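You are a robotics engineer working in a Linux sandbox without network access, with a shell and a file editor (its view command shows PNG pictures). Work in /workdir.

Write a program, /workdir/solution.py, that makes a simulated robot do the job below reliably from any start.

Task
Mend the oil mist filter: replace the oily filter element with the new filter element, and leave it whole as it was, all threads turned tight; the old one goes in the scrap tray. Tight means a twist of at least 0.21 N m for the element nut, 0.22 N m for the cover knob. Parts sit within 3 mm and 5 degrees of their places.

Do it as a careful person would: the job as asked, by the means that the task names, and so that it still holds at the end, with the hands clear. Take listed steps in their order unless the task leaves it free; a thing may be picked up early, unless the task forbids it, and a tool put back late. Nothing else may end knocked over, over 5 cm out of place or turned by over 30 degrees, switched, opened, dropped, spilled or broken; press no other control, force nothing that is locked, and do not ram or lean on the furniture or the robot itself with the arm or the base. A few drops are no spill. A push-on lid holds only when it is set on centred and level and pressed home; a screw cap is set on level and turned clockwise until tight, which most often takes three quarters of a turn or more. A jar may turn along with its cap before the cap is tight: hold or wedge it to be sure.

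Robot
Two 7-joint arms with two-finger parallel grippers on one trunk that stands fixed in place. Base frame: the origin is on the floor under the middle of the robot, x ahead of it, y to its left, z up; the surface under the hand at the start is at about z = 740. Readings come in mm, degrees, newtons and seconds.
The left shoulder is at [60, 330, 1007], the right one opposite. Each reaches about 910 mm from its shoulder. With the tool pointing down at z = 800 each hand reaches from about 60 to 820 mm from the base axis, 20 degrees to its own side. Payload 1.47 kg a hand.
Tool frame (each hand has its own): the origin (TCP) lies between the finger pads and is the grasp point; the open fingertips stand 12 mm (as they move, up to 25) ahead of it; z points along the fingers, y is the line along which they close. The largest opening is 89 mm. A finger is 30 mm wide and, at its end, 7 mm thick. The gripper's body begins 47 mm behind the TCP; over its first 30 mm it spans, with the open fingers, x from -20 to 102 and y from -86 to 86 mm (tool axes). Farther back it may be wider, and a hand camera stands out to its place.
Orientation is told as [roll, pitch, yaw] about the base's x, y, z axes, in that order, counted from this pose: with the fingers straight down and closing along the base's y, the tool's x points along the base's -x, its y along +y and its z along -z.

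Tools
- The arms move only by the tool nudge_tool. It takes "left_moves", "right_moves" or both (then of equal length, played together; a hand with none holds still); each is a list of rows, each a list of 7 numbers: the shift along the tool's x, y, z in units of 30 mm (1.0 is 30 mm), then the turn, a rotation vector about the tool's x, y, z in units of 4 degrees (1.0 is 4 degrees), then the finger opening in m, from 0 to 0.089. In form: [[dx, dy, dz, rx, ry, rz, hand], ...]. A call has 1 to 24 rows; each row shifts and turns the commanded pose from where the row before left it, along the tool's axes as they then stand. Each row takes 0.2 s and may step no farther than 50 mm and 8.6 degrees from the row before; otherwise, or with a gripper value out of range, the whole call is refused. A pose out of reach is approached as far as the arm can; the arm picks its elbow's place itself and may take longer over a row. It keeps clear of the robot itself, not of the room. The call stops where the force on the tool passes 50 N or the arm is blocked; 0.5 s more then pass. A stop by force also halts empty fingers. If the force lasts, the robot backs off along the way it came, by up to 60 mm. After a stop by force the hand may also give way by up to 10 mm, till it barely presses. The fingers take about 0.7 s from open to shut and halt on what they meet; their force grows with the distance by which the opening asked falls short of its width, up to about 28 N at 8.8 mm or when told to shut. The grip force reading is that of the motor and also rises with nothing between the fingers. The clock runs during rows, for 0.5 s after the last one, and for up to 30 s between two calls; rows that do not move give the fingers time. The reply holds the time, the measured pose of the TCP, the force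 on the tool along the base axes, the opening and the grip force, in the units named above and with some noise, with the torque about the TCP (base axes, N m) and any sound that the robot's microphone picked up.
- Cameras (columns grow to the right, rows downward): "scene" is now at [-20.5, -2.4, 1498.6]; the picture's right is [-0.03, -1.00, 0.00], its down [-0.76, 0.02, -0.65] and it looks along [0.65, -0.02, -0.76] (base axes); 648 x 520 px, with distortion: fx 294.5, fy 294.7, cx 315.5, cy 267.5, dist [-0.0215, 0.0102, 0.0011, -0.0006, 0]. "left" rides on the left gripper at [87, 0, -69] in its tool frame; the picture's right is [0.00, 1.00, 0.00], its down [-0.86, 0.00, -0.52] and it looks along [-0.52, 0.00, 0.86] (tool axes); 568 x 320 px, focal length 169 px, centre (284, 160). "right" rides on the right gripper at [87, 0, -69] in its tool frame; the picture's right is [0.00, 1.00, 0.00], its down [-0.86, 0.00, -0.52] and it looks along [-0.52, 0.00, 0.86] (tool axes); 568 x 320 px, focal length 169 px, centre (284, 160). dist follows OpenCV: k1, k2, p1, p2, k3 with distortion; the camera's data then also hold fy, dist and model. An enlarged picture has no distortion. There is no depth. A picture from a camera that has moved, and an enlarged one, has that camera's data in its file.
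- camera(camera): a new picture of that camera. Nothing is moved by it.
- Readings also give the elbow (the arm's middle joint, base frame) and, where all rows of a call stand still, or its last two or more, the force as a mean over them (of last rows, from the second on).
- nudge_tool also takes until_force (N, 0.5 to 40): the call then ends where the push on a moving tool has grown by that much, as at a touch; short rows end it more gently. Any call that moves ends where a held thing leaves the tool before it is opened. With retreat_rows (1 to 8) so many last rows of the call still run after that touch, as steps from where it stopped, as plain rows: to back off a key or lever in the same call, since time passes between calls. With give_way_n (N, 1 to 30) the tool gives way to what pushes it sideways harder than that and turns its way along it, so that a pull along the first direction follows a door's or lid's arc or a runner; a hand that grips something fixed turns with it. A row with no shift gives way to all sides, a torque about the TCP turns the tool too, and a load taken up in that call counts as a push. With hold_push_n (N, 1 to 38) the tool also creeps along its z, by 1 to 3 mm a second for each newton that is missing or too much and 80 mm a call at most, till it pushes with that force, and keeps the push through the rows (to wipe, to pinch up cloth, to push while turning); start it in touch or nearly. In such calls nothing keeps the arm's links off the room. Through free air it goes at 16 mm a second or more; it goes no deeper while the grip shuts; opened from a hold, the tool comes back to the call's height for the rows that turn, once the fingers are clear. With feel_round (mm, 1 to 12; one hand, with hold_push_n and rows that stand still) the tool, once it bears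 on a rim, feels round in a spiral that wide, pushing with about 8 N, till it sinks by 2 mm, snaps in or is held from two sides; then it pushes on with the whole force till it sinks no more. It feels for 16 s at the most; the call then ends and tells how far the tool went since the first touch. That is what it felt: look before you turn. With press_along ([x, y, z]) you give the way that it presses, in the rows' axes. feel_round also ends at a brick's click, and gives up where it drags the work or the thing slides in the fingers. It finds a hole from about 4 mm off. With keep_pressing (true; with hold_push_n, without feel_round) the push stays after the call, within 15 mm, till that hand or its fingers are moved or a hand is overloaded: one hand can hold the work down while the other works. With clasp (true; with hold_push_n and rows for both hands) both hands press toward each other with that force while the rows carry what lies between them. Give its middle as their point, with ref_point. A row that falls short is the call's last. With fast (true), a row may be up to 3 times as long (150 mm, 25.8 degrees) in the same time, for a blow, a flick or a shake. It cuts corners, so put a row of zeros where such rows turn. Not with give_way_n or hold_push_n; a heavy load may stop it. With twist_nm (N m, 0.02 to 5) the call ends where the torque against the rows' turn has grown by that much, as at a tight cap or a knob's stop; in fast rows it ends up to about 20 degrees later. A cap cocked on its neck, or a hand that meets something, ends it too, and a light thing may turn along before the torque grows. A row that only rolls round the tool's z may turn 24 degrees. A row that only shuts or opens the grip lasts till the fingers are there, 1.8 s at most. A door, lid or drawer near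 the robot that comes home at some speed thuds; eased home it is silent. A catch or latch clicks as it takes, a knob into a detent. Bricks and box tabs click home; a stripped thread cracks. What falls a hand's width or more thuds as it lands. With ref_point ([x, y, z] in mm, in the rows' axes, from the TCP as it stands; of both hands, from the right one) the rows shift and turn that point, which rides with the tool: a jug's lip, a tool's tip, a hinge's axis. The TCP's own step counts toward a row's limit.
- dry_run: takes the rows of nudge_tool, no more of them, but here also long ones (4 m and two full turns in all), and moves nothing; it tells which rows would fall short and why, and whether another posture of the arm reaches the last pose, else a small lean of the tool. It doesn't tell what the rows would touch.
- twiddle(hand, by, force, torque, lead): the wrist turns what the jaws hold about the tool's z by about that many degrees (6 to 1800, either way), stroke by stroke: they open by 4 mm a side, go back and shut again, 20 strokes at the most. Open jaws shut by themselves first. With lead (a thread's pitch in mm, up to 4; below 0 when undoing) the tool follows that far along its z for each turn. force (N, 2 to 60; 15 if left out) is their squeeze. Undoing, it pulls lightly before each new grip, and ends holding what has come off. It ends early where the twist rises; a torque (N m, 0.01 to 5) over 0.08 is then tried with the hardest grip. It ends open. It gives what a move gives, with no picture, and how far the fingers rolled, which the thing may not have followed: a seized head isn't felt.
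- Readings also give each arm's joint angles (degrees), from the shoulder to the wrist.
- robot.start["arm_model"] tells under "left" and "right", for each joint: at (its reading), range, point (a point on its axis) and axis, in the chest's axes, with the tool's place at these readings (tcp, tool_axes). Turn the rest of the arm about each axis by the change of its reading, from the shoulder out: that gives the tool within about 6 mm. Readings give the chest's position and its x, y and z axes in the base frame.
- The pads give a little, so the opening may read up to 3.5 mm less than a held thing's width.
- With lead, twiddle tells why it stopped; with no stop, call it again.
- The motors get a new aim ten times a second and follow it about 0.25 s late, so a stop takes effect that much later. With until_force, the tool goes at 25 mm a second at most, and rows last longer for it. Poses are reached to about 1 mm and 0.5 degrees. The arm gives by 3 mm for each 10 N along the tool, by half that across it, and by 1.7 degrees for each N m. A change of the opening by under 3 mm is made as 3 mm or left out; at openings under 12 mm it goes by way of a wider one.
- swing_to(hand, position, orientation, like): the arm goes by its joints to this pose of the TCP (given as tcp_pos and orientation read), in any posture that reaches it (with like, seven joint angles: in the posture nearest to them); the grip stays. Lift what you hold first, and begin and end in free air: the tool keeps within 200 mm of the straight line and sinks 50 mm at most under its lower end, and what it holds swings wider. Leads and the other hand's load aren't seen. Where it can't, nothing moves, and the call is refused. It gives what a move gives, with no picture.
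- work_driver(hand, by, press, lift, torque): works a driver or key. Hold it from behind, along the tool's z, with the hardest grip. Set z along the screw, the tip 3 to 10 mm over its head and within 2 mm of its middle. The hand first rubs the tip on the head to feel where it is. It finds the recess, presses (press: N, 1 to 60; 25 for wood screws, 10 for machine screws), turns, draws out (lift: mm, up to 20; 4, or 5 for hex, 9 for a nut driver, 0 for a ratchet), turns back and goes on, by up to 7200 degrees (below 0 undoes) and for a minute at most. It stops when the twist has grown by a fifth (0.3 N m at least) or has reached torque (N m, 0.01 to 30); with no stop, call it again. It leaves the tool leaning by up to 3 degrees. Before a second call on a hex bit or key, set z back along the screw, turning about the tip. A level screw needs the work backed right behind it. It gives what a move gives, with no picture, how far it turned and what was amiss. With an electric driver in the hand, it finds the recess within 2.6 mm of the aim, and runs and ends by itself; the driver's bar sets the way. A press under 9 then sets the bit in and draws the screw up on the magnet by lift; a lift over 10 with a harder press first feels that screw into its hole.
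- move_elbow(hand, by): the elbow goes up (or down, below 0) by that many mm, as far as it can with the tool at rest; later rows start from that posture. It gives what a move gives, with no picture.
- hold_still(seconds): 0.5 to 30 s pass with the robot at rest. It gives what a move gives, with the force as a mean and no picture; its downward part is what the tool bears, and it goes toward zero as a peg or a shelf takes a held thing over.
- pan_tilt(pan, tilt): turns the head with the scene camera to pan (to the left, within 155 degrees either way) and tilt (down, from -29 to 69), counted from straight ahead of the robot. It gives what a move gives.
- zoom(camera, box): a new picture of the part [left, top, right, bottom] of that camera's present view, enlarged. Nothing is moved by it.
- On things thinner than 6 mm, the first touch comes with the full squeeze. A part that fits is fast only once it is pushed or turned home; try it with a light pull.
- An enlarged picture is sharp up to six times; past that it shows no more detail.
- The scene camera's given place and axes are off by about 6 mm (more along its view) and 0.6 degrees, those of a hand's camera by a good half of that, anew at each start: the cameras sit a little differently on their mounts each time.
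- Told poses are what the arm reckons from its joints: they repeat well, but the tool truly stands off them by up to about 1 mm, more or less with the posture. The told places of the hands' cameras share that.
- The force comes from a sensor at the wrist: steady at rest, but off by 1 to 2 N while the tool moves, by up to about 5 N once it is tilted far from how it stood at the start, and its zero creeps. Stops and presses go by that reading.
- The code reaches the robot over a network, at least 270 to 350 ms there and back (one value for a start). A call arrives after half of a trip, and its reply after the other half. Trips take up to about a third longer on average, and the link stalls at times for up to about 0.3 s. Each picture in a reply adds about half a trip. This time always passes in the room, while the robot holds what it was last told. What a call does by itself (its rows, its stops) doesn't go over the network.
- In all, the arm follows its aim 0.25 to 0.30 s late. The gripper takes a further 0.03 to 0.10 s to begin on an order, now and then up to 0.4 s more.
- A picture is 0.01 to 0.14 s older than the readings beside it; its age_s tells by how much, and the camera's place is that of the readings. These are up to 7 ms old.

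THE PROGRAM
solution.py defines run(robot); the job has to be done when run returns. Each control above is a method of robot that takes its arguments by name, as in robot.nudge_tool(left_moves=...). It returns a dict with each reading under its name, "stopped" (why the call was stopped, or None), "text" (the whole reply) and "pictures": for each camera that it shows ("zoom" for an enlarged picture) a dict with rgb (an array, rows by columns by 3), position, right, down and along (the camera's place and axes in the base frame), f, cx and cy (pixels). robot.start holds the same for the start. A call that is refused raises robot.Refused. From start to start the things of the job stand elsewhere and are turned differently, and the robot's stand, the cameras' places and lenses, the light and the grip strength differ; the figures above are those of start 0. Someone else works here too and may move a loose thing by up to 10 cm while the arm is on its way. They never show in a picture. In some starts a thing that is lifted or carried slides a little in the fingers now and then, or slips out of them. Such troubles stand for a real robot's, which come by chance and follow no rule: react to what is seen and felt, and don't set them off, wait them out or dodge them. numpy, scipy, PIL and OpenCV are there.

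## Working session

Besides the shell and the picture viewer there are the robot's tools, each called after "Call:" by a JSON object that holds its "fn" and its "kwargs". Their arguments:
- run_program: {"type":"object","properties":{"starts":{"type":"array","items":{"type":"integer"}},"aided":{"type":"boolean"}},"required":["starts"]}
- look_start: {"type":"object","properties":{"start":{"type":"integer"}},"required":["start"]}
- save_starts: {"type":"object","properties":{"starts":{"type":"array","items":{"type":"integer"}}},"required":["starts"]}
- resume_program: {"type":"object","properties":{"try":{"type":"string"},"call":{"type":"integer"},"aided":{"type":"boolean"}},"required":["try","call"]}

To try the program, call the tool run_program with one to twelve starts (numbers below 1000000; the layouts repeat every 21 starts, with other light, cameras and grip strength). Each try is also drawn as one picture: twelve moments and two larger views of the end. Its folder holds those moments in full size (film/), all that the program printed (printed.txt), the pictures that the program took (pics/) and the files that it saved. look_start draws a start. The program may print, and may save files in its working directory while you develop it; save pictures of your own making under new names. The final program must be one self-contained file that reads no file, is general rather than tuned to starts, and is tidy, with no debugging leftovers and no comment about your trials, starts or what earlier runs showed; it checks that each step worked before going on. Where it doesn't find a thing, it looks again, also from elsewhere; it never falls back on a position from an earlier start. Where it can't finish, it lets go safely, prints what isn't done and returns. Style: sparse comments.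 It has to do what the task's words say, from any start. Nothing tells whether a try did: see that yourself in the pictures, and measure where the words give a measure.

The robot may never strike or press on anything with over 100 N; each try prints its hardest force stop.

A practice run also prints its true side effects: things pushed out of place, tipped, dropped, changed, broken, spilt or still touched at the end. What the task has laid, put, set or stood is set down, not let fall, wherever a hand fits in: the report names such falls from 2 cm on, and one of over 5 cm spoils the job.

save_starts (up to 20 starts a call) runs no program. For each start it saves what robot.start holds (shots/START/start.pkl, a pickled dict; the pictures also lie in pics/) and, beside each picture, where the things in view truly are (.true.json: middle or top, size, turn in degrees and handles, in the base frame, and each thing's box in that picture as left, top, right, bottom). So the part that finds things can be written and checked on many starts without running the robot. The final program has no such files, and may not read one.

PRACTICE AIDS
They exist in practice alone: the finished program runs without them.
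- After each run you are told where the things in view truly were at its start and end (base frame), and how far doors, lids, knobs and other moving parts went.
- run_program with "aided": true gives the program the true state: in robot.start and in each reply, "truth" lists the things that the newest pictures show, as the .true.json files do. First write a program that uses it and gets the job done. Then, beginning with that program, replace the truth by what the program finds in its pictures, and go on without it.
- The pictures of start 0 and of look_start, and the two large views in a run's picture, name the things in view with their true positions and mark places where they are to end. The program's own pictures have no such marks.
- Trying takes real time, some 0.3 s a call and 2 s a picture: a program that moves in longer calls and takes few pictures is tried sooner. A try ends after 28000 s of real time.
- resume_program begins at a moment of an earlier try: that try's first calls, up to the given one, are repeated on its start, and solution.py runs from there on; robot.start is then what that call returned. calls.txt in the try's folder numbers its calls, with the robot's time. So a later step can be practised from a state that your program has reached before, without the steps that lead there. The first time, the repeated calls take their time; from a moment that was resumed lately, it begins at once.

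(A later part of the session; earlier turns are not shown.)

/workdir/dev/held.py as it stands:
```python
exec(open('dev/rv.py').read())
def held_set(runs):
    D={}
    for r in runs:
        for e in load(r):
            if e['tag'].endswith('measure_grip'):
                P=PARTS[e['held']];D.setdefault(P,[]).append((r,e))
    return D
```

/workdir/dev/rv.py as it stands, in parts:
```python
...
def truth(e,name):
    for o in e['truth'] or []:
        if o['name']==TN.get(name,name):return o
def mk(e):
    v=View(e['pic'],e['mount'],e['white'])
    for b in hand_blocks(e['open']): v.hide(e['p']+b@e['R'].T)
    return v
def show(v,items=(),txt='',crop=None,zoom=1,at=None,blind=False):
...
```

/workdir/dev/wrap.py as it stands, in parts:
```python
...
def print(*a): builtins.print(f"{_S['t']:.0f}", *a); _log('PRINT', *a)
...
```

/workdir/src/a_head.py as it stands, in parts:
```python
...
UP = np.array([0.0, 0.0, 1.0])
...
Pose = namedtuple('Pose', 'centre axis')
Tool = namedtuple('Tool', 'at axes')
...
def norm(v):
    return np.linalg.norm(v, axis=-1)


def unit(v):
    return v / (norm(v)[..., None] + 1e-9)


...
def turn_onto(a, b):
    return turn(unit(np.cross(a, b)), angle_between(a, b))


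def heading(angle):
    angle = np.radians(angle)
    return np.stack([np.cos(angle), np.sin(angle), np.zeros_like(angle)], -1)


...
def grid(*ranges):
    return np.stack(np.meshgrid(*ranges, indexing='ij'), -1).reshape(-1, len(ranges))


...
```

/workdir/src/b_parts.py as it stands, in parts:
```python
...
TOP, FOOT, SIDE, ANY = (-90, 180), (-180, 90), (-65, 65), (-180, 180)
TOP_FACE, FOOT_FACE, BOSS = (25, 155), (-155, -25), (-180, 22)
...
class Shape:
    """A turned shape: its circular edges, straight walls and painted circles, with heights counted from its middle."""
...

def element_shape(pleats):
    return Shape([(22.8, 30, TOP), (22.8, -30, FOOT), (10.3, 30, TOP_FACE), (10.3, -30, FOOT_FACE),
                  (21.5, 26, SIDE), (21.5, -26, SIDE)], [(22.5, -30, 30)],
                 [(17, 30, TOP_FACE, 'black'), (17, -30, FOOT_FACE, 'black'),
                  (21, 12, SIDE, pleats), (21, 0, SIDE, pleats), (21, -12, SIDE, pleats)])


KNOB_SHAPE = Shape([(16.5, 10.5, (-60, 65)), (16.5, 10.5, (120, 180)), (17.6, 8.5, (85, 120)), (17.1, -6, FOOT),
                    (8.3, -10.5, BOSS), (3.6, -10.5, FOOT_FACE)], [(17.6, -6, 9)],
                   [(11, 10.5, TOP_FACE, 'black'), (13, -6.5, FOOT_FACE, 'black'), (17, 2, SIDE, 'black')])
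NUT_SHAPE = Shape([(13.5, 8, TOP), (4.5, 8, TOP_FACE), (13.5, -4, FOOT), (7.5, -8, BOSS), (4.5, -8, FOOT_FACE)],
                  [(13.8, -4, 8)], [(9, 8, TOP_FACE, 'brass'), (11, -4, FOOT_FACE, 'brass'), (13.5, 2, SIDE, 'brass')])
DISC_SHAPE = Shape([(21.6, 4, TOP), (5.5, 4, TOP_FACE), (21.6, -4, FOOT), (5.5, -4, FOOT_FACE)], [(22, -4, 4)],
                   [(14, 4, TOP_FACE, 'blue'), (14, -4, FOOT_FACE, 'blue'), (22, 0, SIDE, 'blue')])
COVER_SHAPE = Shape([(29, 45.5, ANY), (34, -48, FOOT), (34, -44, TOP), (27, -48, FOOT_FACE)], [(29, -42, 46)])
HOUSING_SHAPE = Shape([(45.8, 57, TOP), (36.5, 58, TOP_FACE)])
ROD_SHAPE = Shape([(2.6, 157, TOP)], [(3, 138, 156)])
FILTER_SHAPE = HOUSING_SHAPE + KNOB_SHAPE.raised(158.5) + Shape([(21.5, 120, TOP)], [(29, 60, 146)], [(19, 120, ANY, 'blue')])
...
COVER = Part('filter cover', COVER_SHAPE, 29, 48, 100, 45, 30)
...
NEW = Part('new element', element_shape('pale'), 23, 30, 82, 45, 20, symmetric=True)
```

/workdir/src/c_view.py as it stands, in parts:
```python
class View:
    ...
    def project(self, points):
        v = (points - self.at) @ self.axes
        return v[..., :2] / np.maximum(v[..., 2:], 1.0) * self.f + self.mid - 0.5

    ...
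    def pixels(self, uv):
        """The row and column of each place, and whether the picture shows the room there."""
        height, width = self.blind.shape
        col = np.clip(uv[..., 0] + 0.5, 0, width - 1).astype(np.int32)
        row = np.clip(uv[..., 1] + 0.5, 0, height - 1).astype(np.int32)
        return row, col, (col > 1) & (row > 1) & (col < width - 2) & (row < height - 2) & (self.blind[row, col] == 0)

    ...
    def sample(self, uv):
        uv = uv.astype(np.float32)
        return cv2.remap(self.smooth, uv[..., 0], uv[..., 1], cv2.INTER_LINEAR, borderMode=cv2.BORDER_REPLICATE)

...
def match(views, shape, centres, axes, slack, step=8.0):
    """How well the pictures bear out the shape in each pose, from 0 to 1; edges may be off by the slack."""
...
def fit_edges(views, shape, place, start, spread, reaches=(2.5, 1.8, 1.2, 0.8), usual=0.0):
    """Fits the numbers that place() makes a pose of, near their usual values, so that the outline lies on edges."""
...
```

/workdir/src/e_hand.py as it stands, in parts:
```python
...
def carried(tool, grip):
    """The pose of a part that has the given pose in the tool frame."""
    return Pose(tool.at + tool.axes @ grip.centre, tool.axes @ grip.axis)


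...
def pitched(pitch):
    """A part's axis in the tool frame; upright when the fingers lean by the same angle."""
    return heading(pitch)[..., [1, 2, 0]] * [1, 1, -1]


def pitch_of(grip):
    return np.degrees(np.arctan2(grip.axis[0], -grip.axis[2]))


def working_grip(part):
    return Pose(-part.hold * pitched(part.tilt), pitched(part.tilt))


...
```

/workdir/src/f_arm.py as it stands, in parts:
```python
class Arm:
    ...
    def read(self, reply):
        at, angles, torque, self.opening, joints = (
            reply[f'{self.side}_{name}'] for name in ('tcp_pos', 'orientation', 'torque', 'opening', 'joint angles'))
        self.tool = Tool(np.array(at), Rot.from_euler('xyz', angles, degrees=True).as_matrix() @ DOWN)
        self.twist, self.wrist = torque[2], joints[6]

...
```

View /workdir/pics/h1.png

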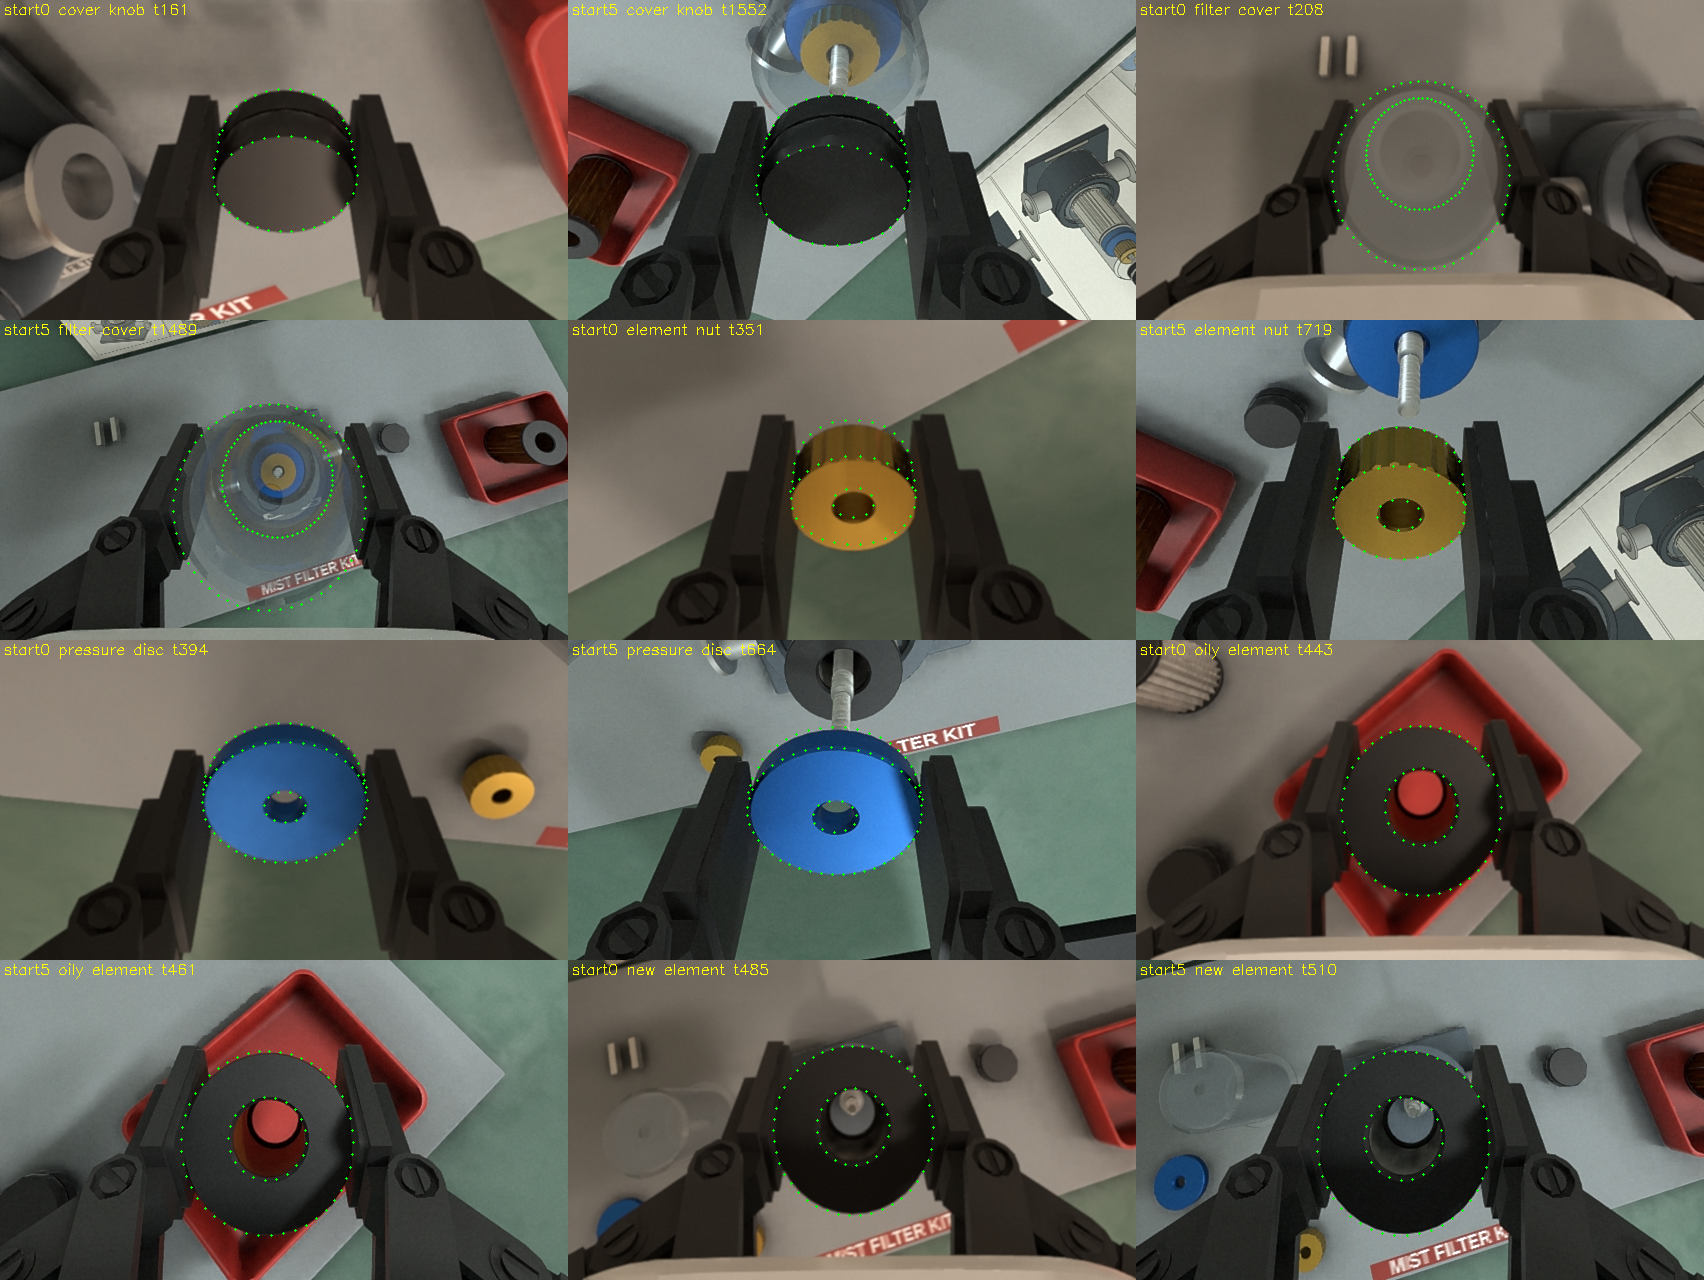

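```bash
cd /workdir && cat > dev/h2.py <<'EOF'
exec(open('dev/held.py').read())
D=held_set(['010_start0','010_start2','010_start5'])
ims=[]
for P in (COVER,):
    L=D[P]
    for r,e in L:
        v=mk(e);tool=Tool(e['p'],e['R'])
        o=truth(e,P.name)
        print(r,e['t'],e['grip'],o['centre'],o['tilt'],carried(tool,working_grip(P)))
        im=show(v,[],f'{r[4:]} {P.name} t{e["t"]:.0f}',zoom=2,crop=(520,520),at=carried(tool,working_grip(P)).centre+45*UP)
        g=cv2.cvtColor(im,cv2.COLOR_BGR2LAB);g[...,0]=cv2.createCLAHE(3,(3,3)).apply(g[...,0]);ims.append(cv2.cvtColor(g,cv2.COLOR_LAB2BGR))
cv2.imwrite('pics/h1.png',np.vstack([np.hstack(ims[k:k+3]) for k in (0,3,9)]))
EOF
python3 dev/h2.py
```

```text
010_start0 207.7 (array([-21.21,  -0.  ,  21.21]), array([ 0.71,  0.  , -0.71])) [620.0, 319.0, 820.0] 0 Pose(centre=array([619.68, 319.47, 819.09]), axis=array([0., 0., 1.]))
010_start0 815.1 (array([-21.21,  -0.  ,  21.21]), array([ 0.71,  0.  , -0.71])) [590.0, 180.0, 975.0] 0 Pose(centre=array([590.1 , 179.59, 974.73]), axis=array([-0., -0.,  1.]))
010_start2 220.3 (array([-21.21,  -0.  ,  21.21]), array([ 0.71,  0.  , -0.71])) [560.0, 0.0, 821.0] 0 Pose(centre=array([559.78,   0.42, 820.37]), axis=array([ 0., -0.,  1.]))
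010_start2 1113.2 (array([-21.21,  -0.  ,  21.21]), array([ 0.71,  0.  , -0.71])) [640.0, 130.0, 975.0] 0 Pose(centre=array([639.96, 129.56, 974.38]), axis=array([0., 0., 1.]))
010_start5 218.8 (array([-21.21,  -0.  ,  21.21]), array([ 0.71,  0.  , -0.71])) [641.0, 320.0, 821.0] 0 Pose(centre=array([639.93, 319.63, 820.92]), axis=array([0., 0., 1.]))
010_start5 929.1 (array([-21.21,  -0.  ,  21.21]), array([ 0.71,  0.  , -0.71])) [588.0, 181.0, 976.0] 0 Pose(centre=array([588.57, 180.53, 975.49]), axis=array([-0.01,  0.01,  1.  ]))
010_start5 1071.6 (array([-16.89,   0.  ,  23.82]), array([ 0.6,  0. , -0.8])) [635.0, 321.0, 818.0] 6 Pose(centre=array([635.38, 320.65, 817.76]), axis=array([ 0.13, -0.  ,  0.99]))
010_start5 1105.4 (array([-21.21,  -0.  ,  21.21]), array([ 0.71,  0.  , -0.71])) [587.0, 180.0, 975.0] 1 Pose(centre=array([587.73, 180.28, 974.83]), axis=array([-0.,  0.,  1.]))
010_start5 1266.8 (array([-17.09,   0.  ,  24.09]), array([ 0.6,  0. , -0.8])) [635.0, 320.0, 818.0] 7 Pose(centre=array([635.4 , 320.55, 817.83]), axis=array([ 0.14, -0.  ,  0.99]))
010_start5 1305.0 (array([-21.21,  -0.  ,  21.21]), array([ 0.71,  0.  , -0.71])) [588.0, 181.0, 975.0] 0 Pose(centre=array([587.8 , 180.63, 975.9 ]), axis=array([0., 0., 1.]))
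010_start5 1454.5 (array([-17.63,   0.  ,  24.83]), array([ 0.6,  0. , -0.8])) [636.0, 320.0, 818.0] 7 Pose(centre=array([635.76, 320.41, 818.62]), axis=array([ 0.14, -0.  ,  0.99]))
010_start5 1489.1 (array([-21.21,  -0.  ,  21.21]), array([ 0.71,  0.  , -0.71])) [588.0, 180.0, 975.0] 0 Pose(centre=array([587.2 , 180.31, 974.58]), axis=array([-0., -0.,  1.]))
```

View /workdir/pics/h1.png

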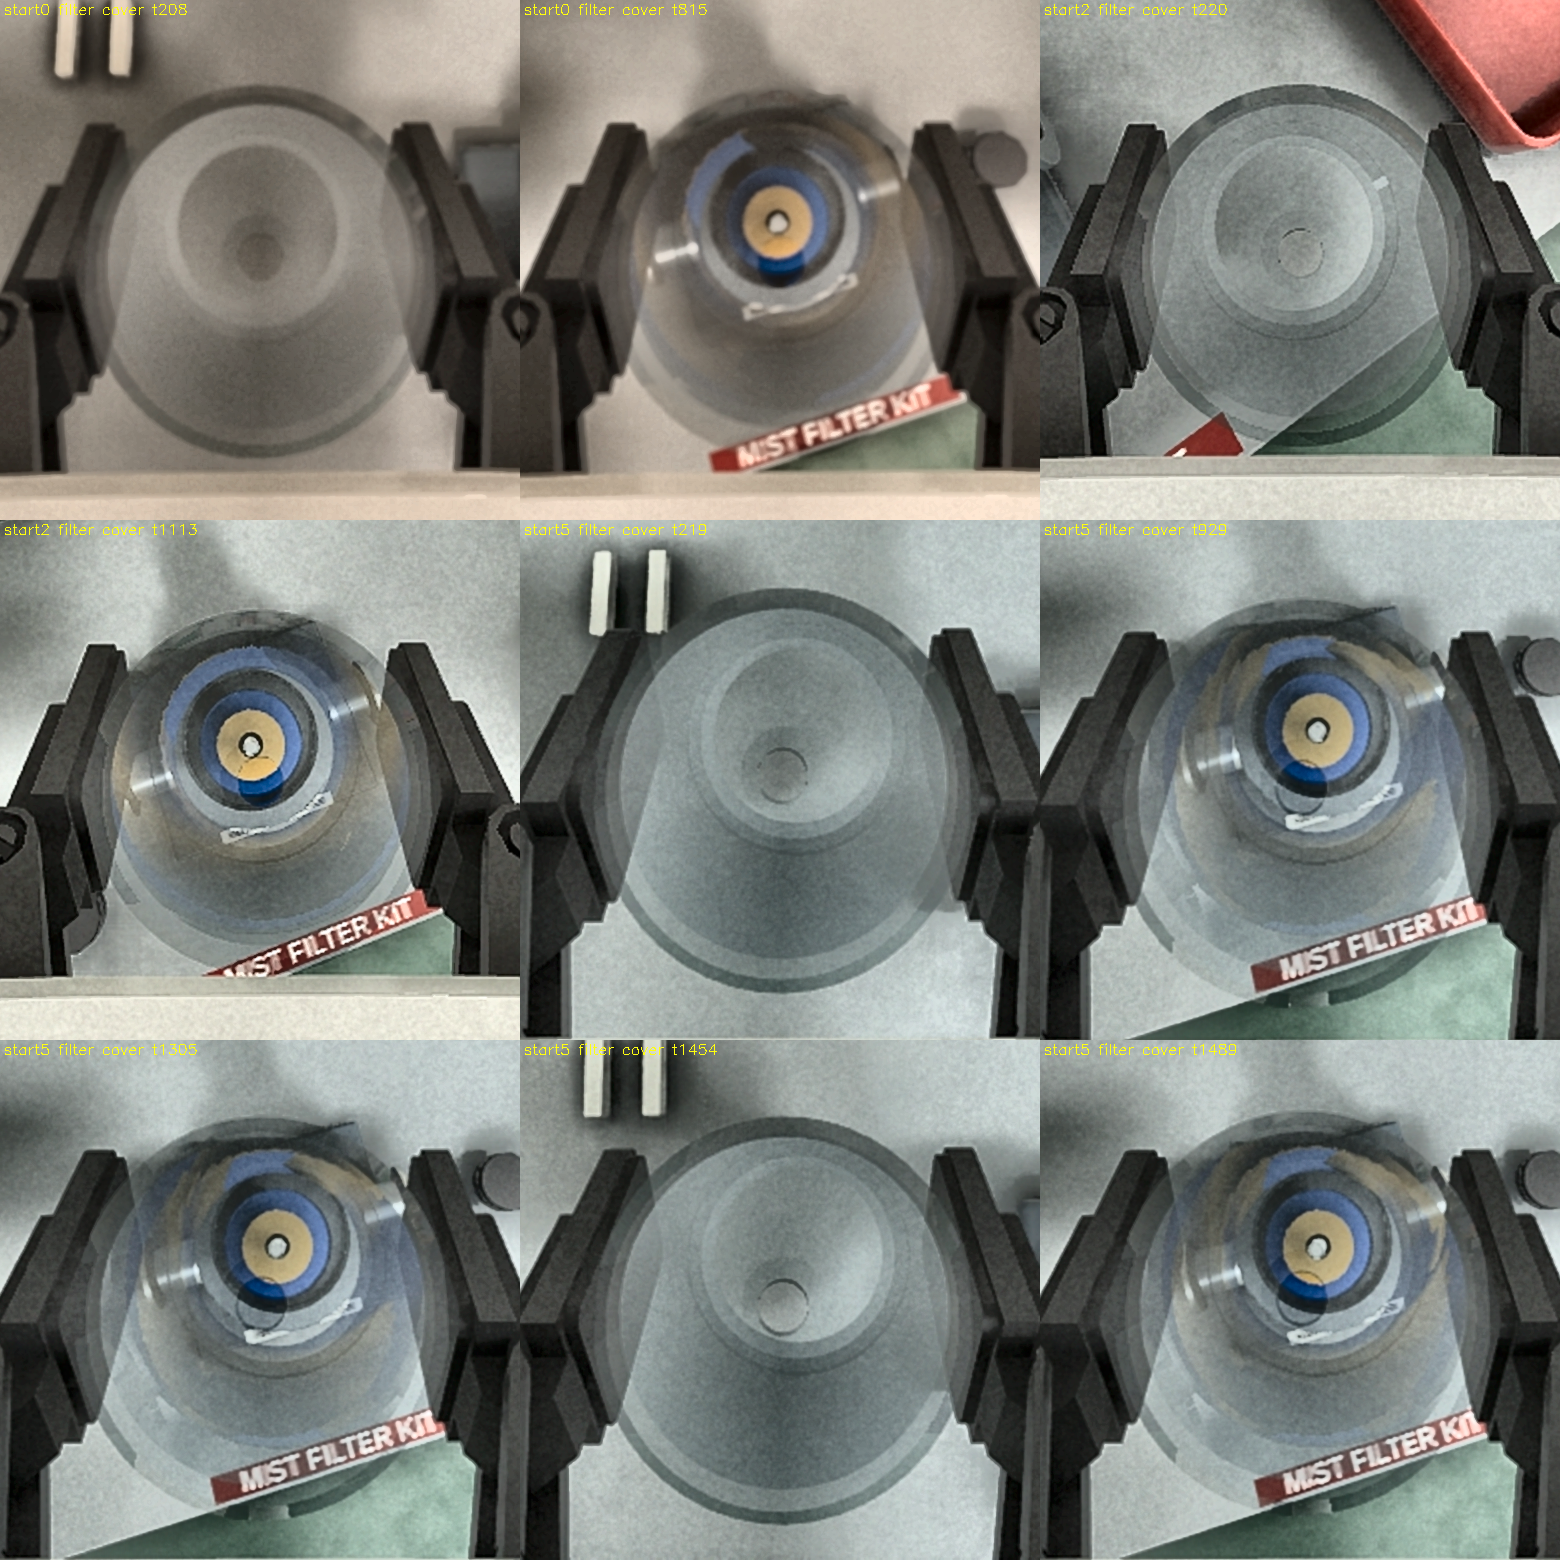

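```bash
cd /workdir && cat > dev/h3.py <<'EOF'
exec(open('dev/held.py').read())
D=held_set(['010_start0','010_start2','010_start5'])
# map of ring evidence over (r,h) under the nominal grip
ims=[]
for P,L in D.items():
    rs=np.arange(2,P.girth+3,0.1);hs=np.arange(-P.half-3,P.half+3,P.half/60)
    acc=np.zeros((len(hs),len(rs)))
    for r,e in L:
        if P is COVER and e['p'][2]>900: continue
        v=mk(e);tool=Tool(e['p'],e['R']);g=working_grip(P)
        x=fit_edges([v],Shape(P.shape.rings[:1]),lambda x:carried(tool,Pose(g.centre+[x[0]*np.cos(np.radians(P.tilt)),x[1],x[0]*np.sin(np.radians(P.tilt))],g.axis)),[0,0],[1,1],(1.2,0.8))
        c,a=carried(tool,Pose(g.centre+[x[0]*np.cos(np.radians(P.tilt)),x[1],x[0]*np.sin(np.radians(P.tilt))],g.axis))
        fr=turn_onto(UP,a);b=heading(np.arange(0,360,4.))@fr.T
        for i,h in enumerate(hs):
            pts=c+h*a+rs[:,None,None]*b[None]
            uv=v.project(pts);n=unit(v.project(pts+0.1*b[None])-uv)
            s=norm(v.sample(uv+0.7*n)-v.sample(uv-0.7*n));ok=v.pixels(uv)[2]
            acc[i]+=(s/(s+3)*ok).mean(1)
    acc/=acc.max()
    im=cv2.applyColorMap((cv2.resize(acc[::-1],(600,420))**1.5*255).astype(np.uint8),cv2.COLORMAP_JET)
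    pk=(acc==cv2.dilate(acc,np.ones((13,13))))&(acc>0.45)
    print(P.name,[(round(rs[j],1),round(hs[i],1),round(acc[i,j],2)) for i,j in sorted(zip(*np.nonzero(pk)),key=lambda ij:-acc[ij])[:10]].__repr__().replace('np.float64',''))
    cv2.putText(im,P.name,(3,14),0,0.5,(255,255,255),1);ims.append(im)
cv2.imwrite('pics/h1.png',np.vstack([np.hstack(ims[:3]),np.hstack(ims[3:])]))
EOF
python3 dev/h3.py
```

```text
cover knob [((16.3), (10.3), (1.0)), ((16.7), (-6.8), (0.93)), ((13.9), (12.6), (0.8)), ((15.1), (-1.8), (0.75)), ((14.0), (-3.2), (0.74)), ((5.8), (-13.5), (0.72)), ((20.6), (6.6), (0.69)), ((2.0), (-9.5), (0.63)), ((14.5), (4.5), (0.51)), ((2.0), (-6.0), (0.51))]
filter cover [((30.4), (-51.0), (1.0)), ((26.3), (-51.0), (0.87)), ((3.6), (48.2), (0.86)), ((24.6), (-24.6), (0.77)), ((27.0), (-20.6), (0.7)), ((25.2), (44.2), (0.68)), ((2.0), (14.6), (0.62)), ((2.9), (5.8), (0.59)), ((16.0), (21.8), (0.59)), ((5.0), (28.2), (0.58))]
element nut [((4.8), (8.1), (1.0)), ((11.1), (-7.3), (0.67)), ((2.7), (5.5), (0.66)), ((2.4), (10.7), (0.65)), ((13.5), (8.2), (0.63)), ((8.2), (-11.0), (0.56)), ((9.9), (2.9), (0.55)), ((2.0), (-8.6), (0.53)), ((5.6), (-1.7), (0.52)), ((11.4), (10.3), (0.5))]
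pressure disc [((5.8), (3.5), (1.0)), ((2.8), (-0.6), (0.9)), ((4.4), (5.4), (0.83)), ((4.6), (1.9), (0.81)), ((21.2), (3.3), (0.77)), ((21.3), (-4.9), (0.65)), ((18.9), (5.8), (0.64)), ((15.6), (-6.1), (0.59)), ((23.9), (0.8), (0.58)), ((17.6), (-2.5), (0.54))]
oily element [((9.4), (-22.5), (1.0)), ((9.6), (30.0), (0.89)), ((5.7), (10.5), (0.65)), ((4.0), (22.5), (0.63)), ((22.6), (30.0), (0.57))]
new element [((8.8), (-16.0), (1.0)), ((9.2), (-24.0), (1.0)), ((6.3), (11.0), (0.84)), ((6.3), (4.5), (0.84)), ((2.2), (-33.0), (0.84)), ((9.2), (31.0), (0.8)), ((11.0), (-18.0), (0.74)), ((2.9), (32.5), (0.71)), ((10.7), (30.5), (0.7)), ((6.5), (-33.0), (0.61))]
```

```bash
cd /workdir && python3 - <<'EOF'
import re
p='src/b_parts.py';s=open(p).read()
a=s.index('def element_shape');b=s.index('HOUSING_SHAPE')
s=s[:a]+'''def element_shape(pleats):
    return Shape([(22.6, 30, TOP), (22.6, -30, FOOT), (9.7, 30, TOP_FACE), (9.7, -30, FOOT_FACE), (21.5, 26, SIDE),
                  (21.5, -26, SIDE), (10, -30, (91, 107)), (10, 30, (-107, -91))], [(22.5, -30, 30)],
                 [(17, 30, TOP_FACE, 'black'), (17, -30, FOOT_FACE, 'black'),
                  (21, 12, SIDE, pleats), (21, 0, SIDE, pleats), (21, -12, SIDE, pleats)])


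KNOB_SHAPE = Shape([(16.4, 10.4, (-60, 65)), (16.4, 10.4, (120, 180)), (17.6, 8.5, (85, 120)), (17.2, -6, FOOT),
                    (8.3, -10.5, BOSS), (3.6, -10.5, FOOT_FACE)], [(17.6, -6, 9)],
                   [(11, 10.5, TOP_FACE, 'black'), (13, -6.5, FOOT_FACE, 'black'), (17, 2, SIDE, 'black')])
NUT_SHAPE = Shape([(13.6, 8, TOP), (4.7, 8, TOP_FACE), (13.6, -4, FOOT), (7.5, -8, BOSS), (4.7, -8, FOOT_FACE)],
                  [(13.8, -4, 8)], [(9, 8, TOP_FACE, 'brass'), (11, -4, FOOT_FACE, 'brass'), (13.5, 2, SIDE, 'brass')])
DISC_SHAPE = Shape([(21.3, 3.7, TOP), (5.8, 3.7, TOP_FACE), (21.5, -3.7, FOOT), (5.8, -3.7, FOOT_FACE)], [(22, -4, 4)],
                   [(14, 4, TOP_FACE, 'blue'), (14, -4, FOOT_FACE, 'blue'), (22, 0, SIDE, 'blue')])
COVER_SHAPE = Shape([(28.7, 45.5, ANY), (26, 45.5, (70, 125)), (3.6, 48, (70, 110)), (34, -48, FOOT), (34, -44, TOP),
                     (26, -48, FOOT_FACE), (26, -48, (91, 115))], [(29, -42, 46)])
'''+s[b:]
open(p,'w').write(s)
EOF
cat > dev/h4.py <<'EOF'
exec(open('dev/held.py').read())
import time
D=held_set(sys.argv[1:] or ['010_start0','010_start2','010_start5'])
for P,L in D.items():
    print(P.name)
    for r,e in L:
        view=mk(e);tool=Tool(e['p'],e['R']);grip=working_grip(P)
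        usual = np.array([*grip.centre[::2], pitch_of(grip)])
        def place(x):
            return Pose(tool.at + x[..., :2] @ tool.axes[:, ::2].T, pitched(x[..., 2]) @ tool.axes.T)
        t0=time.time()
        slides = grid(np.arange(-16, 16.1), np.arange(-8, 20.1), np.arange(-28, 28.1, 4))
        scores = match([view], P.shape, *place(usual + slides), 0.8, 4.0) - 0.002 * norm(slides * [1, 1, 0.5])
        start = usual + slides[scores.argmax()]
        x1 = fit_edges([view], P.shape, place, start, [2, 2, 3], (1.2, 0.8,0.5), start)
        x0 = fit_edges([view], P.shape, place, usual, [.5, .5, .3], (1.2, 0.8,0.5), usual)
        sc=lambda x,s:match([view],P.shape,*place(x[None]),s,2.0)[0]
        print(f"  {r[4:]} {e['t']:6.0f} kept",x0-usual,f'{sc(x0,.8):.2f} {sc(x0,.3):.2f}',' free',start-usual,x1-usual,f'{sc(x1,.8):.2f} {sc(x1,.3):.2f}  {time.time()-t0:.1f}s')
EOF
python3 dev/h4.py
```

```text
cover knob
  start0    161 kept [-0.1  -0.24  0.06] 0.44 0.44  free [0. 0. 0.] [-0.11 -0.3   0.48] 0.43 0.44  0.5s
  start0    882 kept [ 0.16  0.34 -0.03] 0.54 0.54  free [-2.  3. 20.] [-2.46  3.19 20.02] 0.53 0.34  0.4s
  start0    895 kept [ 0.16  0.32 -0.01] 0.50 0.50  free [-3.  4. 20.] [-3.35  4.08 20.04] 0.55 0.38  0.5s
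  start0    931 kept [-0.07  0.09 -0.04] 0.54 0.56  free [-1.  1.  0.] [-0.42  0.44 -0.17] 0.55 0.57  0.5s
  start2    171 kept [-0.02  0.12 -0.02] 0.37 0.40  free [0. 0. 0.] [-0.2   0.33 -0.03] 0.37 0.40  0.5s
  start2   1241 kept [-0.    0.24 -0.02] 0.51 0.49  free [-1.  1.  0.] [-0.8   1.13  0.02] 0.52 0.55  0.5s
  start2   1256 kept [-0.03  0.24 -0.03] 0.45 0.45  free [-4.  4. 16.] [-4.03  4.27 15.75] 0.50 0.35  0.5s
  start2   1295 kept [-0.12  0.05 -0.04] 0.51 0.52  free [-1.  1.  0.] [-0.53  0.46 -0.09] 0.52 0.55  0.5s
  start5    172 kept [-0.32 -0.17 -0.02] 0.57 0.53  free [-1.  0.  0.] [-0.92  0.32  0.21] 0.57 0.57  0.5s
  start5   1552 kept [-0.05 -0.01 -0.01] 0.51 0.51  free [0. 0. 0.] [-0.06 -0.01 -0.13] 0.52 0.51  0.5s
filter cover
  start0    208 kept [-0.07  0.08 -0.11] 0.32 0.26  free [-1.  2.  0.] [-0.72  2.    0.2 ] 0.32 0.25  0.8s
  start0    815 kept [0.02 0.06 0.01] 0.33 0.29  free [-3.  3.  0.] [-3.59  3.29  0.49] 0.35 0.29  0.7s
  start2    220 kept [ 0.2   0.34 -0.02] 0.28 0.22  free [ 3.  2. -4.] [ 3.47  1.61 -3.85] 0.31 0.24  0.8s
  start2   1113 kept [ 0.05  0.21 -0.03] 0.35 0.31  free [-1.  1.  0.] [-0.34  0.71  0.03] 0.35 0.31  0.7s
  start5    219 kept [ 0.14 -0.02 -0.12] 0.27 0.20  free [ 0.  5. -4.] [-0.36  4.52 -3.13] 0.35 0.28  0.7s
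  start5    929 kept [-0.33 -0.21  0.08] 0.31 0.26  free [-1.  0.  0.] [-0.71 -0.37  0.46] 0.32 0.29  0.7s
  start5   1072 kept [ 0.03  0.02 -0.12] 0.21 0.09  free [ 0.  3. -4.] [-0.15  2.92 -3.63] 0.36 0.29  0.7s
  start5   1105 kept [-0.26 -0.23  0.05] 0.30 0.24  free [-1.  0.  0.] [-0.56 -0.16  0.24] 0.31 0.26  0.7s
  start5   1267 kept [-0.21 -0.11 -0.13] 0.24 0.14  free [-1.  4. -4.] [-1.3   3.77 -3.81] 0.37 0.29  0.7s
  start5   1305 kept [-0.27 -0.04 -0.01] 0.31 0.25  free [-1.  1.  0.] [-1.18  0.68  0.15] 0.32 0.29  0.7s
  start5   1454 kept [-0.12 -0.04 -0.12] 0.24 0.14  free [-1.  4. -4.] [-1.73  4.28 -3.55] 0.38 0.31  0.7s
  start5   1489 kept [0.18 0.17 0.03] 0.34 0.28  free [0. 1. 0.] [-0.26  0.8   0.32] 0.35 0.31  0.7s
element nut
  start0    351 kept [-0.66 -0.67  0.01] 0.54 0.57  free [-2.  0.  4.] [-1.52 -0.13  1.7 ] 0.55 0.61  0.3s
  start0    614 kept [ 0.08  0.24 -0.01] 0.59 0.61  free [-2.  3.  0.] [-1.45  1.91  0.41] 0.61 0.65  0.3s
  start2    377 kept [-0.54 -0.44 -0.02] 0.40 0.45  free [-1.  0.  0.] [-0.91 -0.13  0.18] 0.40 0.45  0.3s
  start2    902 kept [0.32 0.43 0.02] 0.54 0.53  free [-3.  4.  4.] [-2.21  3.22  2.83] 0.58 0.59  0.4s
  start5    366 kept [-0.5  -0.47 -0.01] 0.53 0.58  free [ 0. -1.  0.] [-0.52 -0.55 -0.03] 0.53 0.59  0.3s
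  start5    719 kept [-0.01  0.06 -0.  ] 0.57 0.60  free [-3.  3.  4.] [-2.06  2.01  3.22] 0.57 0.57  0.3s
pressure disc
  start0    394 kept [-0.02  0.02 -0.05] 0.67 0.69  free [0. 0. 0.] [ 0.29 -0.31 -0.62] 0.66 0.69  0.3s
  start0    557 kept [-0.12 -0.08 -0.06] 0.66 0.69  free [-1.  1.  0.] [-0.22  0.01 -0.24] 0.66 0.69  0.4s
  start2    424 kept [-0.13 -0.11 -0.05] 0.64 0.65  free [0. 0. 0.] [ 0.2  -0.52 -0.75] 0.63 0.66  0.3s
  start2    852 kept [0.02 0.   0.  ] 0.24 -0.00  free [1. 1. 0.] [ 1.47  0.54 -1.01] 0.63 0.65  0.4s
  start5    406 kept [ 0.26  0.2  -0.03] 0.63 0.61  free [0. 1. 0.] [ 0.42  0.08 -0.32] 0.63 0.61  0.4s
  start5    664 kept [-0.29 -0.22 -0.03] 0.62 0.61  free [ 0. -1.  0.] [-0.09 -0.48 -0.43] 0.62 0.63  0.3s
oily element
  start0    443 kept [ 0.01 -0.09  0.04] 0.54 0.53  free [0. 0. 0.] [ 0.02 -0.14  0.12] 0.54 0.53  0.7s
  start2    477 kept [0.47 0.43 0.14] 0.50 0.49  free [1. 0. 0.] [0.65 0.26 0.34] 0.51 0.49  0.7s
  start5    461 kept [-0.14 -0.    0.02] 0.48 0.46  free [0. 0. 0.] [-0.48  0.2   0.13] 0.49 0.47  0.8s
new element
  start0    485 kept [-0.02  0.18  0.09] 0.45 0.40  free [-1.  1.  0.] [-0.39  0.23  0.52] 0.46 0.42  0.8s
  start2    526 kept [0.23 0.71 0.08] 0.44 0.39  free [0. 1. 0.] [-0.02  0.96  0.12] 0.45 0.42  0.7s
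  start2    728 kept [ 0.04  0.06 -0.02] 0.09 0.08  free [-3.  0. -4.] [-2.29 -0.7  -3.83] 0.41 0.39  0.8s
  start2    767 kept [0.06 0.24 0.04] 0.37 0.28  free [-5.  3.  0.] [-4.74  2.76 -0.13] 0.46 0.43  0.8s
  start5    510 kept [0.16 0.13 0.14] 0.45 0.38  free [1. 0. 0.] [0.18 0.01 0.5 ] 0.45 0.41  0.8s
```

```bash
cd /workdir && cat > dev/h2.py <<'EOF'
exec(open('dev/held.py').read())
D=held_set(['010_start0','010_start2','010_start5'])
ims=[]
P=COVER
for r,e in D[P]:
    if e['p'][2]>900: continue
    v=mk(e);tool=Tool(e['p'],e['R'])
    c=carried(tool,working_grip(P))
    g=cv2.cvtColor(v.rgb.astype(np.uint8),cv2.COLOR_RGB2LAB);g[...,0]=cv2.createCLAHE(4,(3,3)).apply(g[...,0]);v.rgb=cv2.cvtColor(g,cv2.COLOR_LAB2RGB).astype(np.float32)
    ims.append(show(v,[(P.shape,c)],f'{r[4:]} {P.name} t{e["t"]:.0f}',zoom=3,crop=(720,720),at=c.centre+45*UP))
cv2.imwrite('pics/h1.png',np.vstack([np.hstack(ims[k:k+2]) for k in (0,2)]))
for r,e in D[NEW]:
    o=truth(e,NEW.name);print(r,e['t'],e['grip'],o['centre'],o['tilt'],carried(Tool(e['p'],e['R']),working_grip(NEW)))
EOF
python3 dev/h2.py
```

```text
010_start0 484.8 (array([-14.14,  -0.  ,  14.14]), array([ 0.71,  0.  , -0.71])) [590.0, 180.0, 956.0] 0 Pose(centre=array([590.26, 179.71, 955.95]), axis=array([ 0., -0.,  1.]))
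010_start2 525.9 (array([-14.14,  -0.  ,  14.14]), array([ 0.71,  0.  , -0.71])) [640.0, 130.0, 956.0] 0 Pose(centre=array([640.22, 130.13, 956.31]), axis=array([-0.,  0.,  1.]))
010_start2 728.4 (array([-16.36,   0.  ,  14.42]), array([ 0.76,  0.  , -0.65])) [640.0, 440.0, 801.0] 9 Pose(centre=array([642.62, 440.32, 801.77]), axis=array([-0.08, -0.01,  1.  ]))
010_start2 767.2 (array([-14.14,  -0.  ,  14.14]), array([ 0.71,  0.  , -0.71])) [640.0, 130.0, 952.0] 3 Pose(centre=array([640.33, 129.55, 956.34]), axis=array([0., 0., 1.]))
010_start5 509.6 (array([-14.14,  -0.  ,  14.14]), array([ 0.71,  0.  , -0.71])) [589.0, 181.0, 958.0] 0 Pose(centre=array([588.36, 181.14, 957.42]), axis=array([-0.,  0.,  1.]))
```

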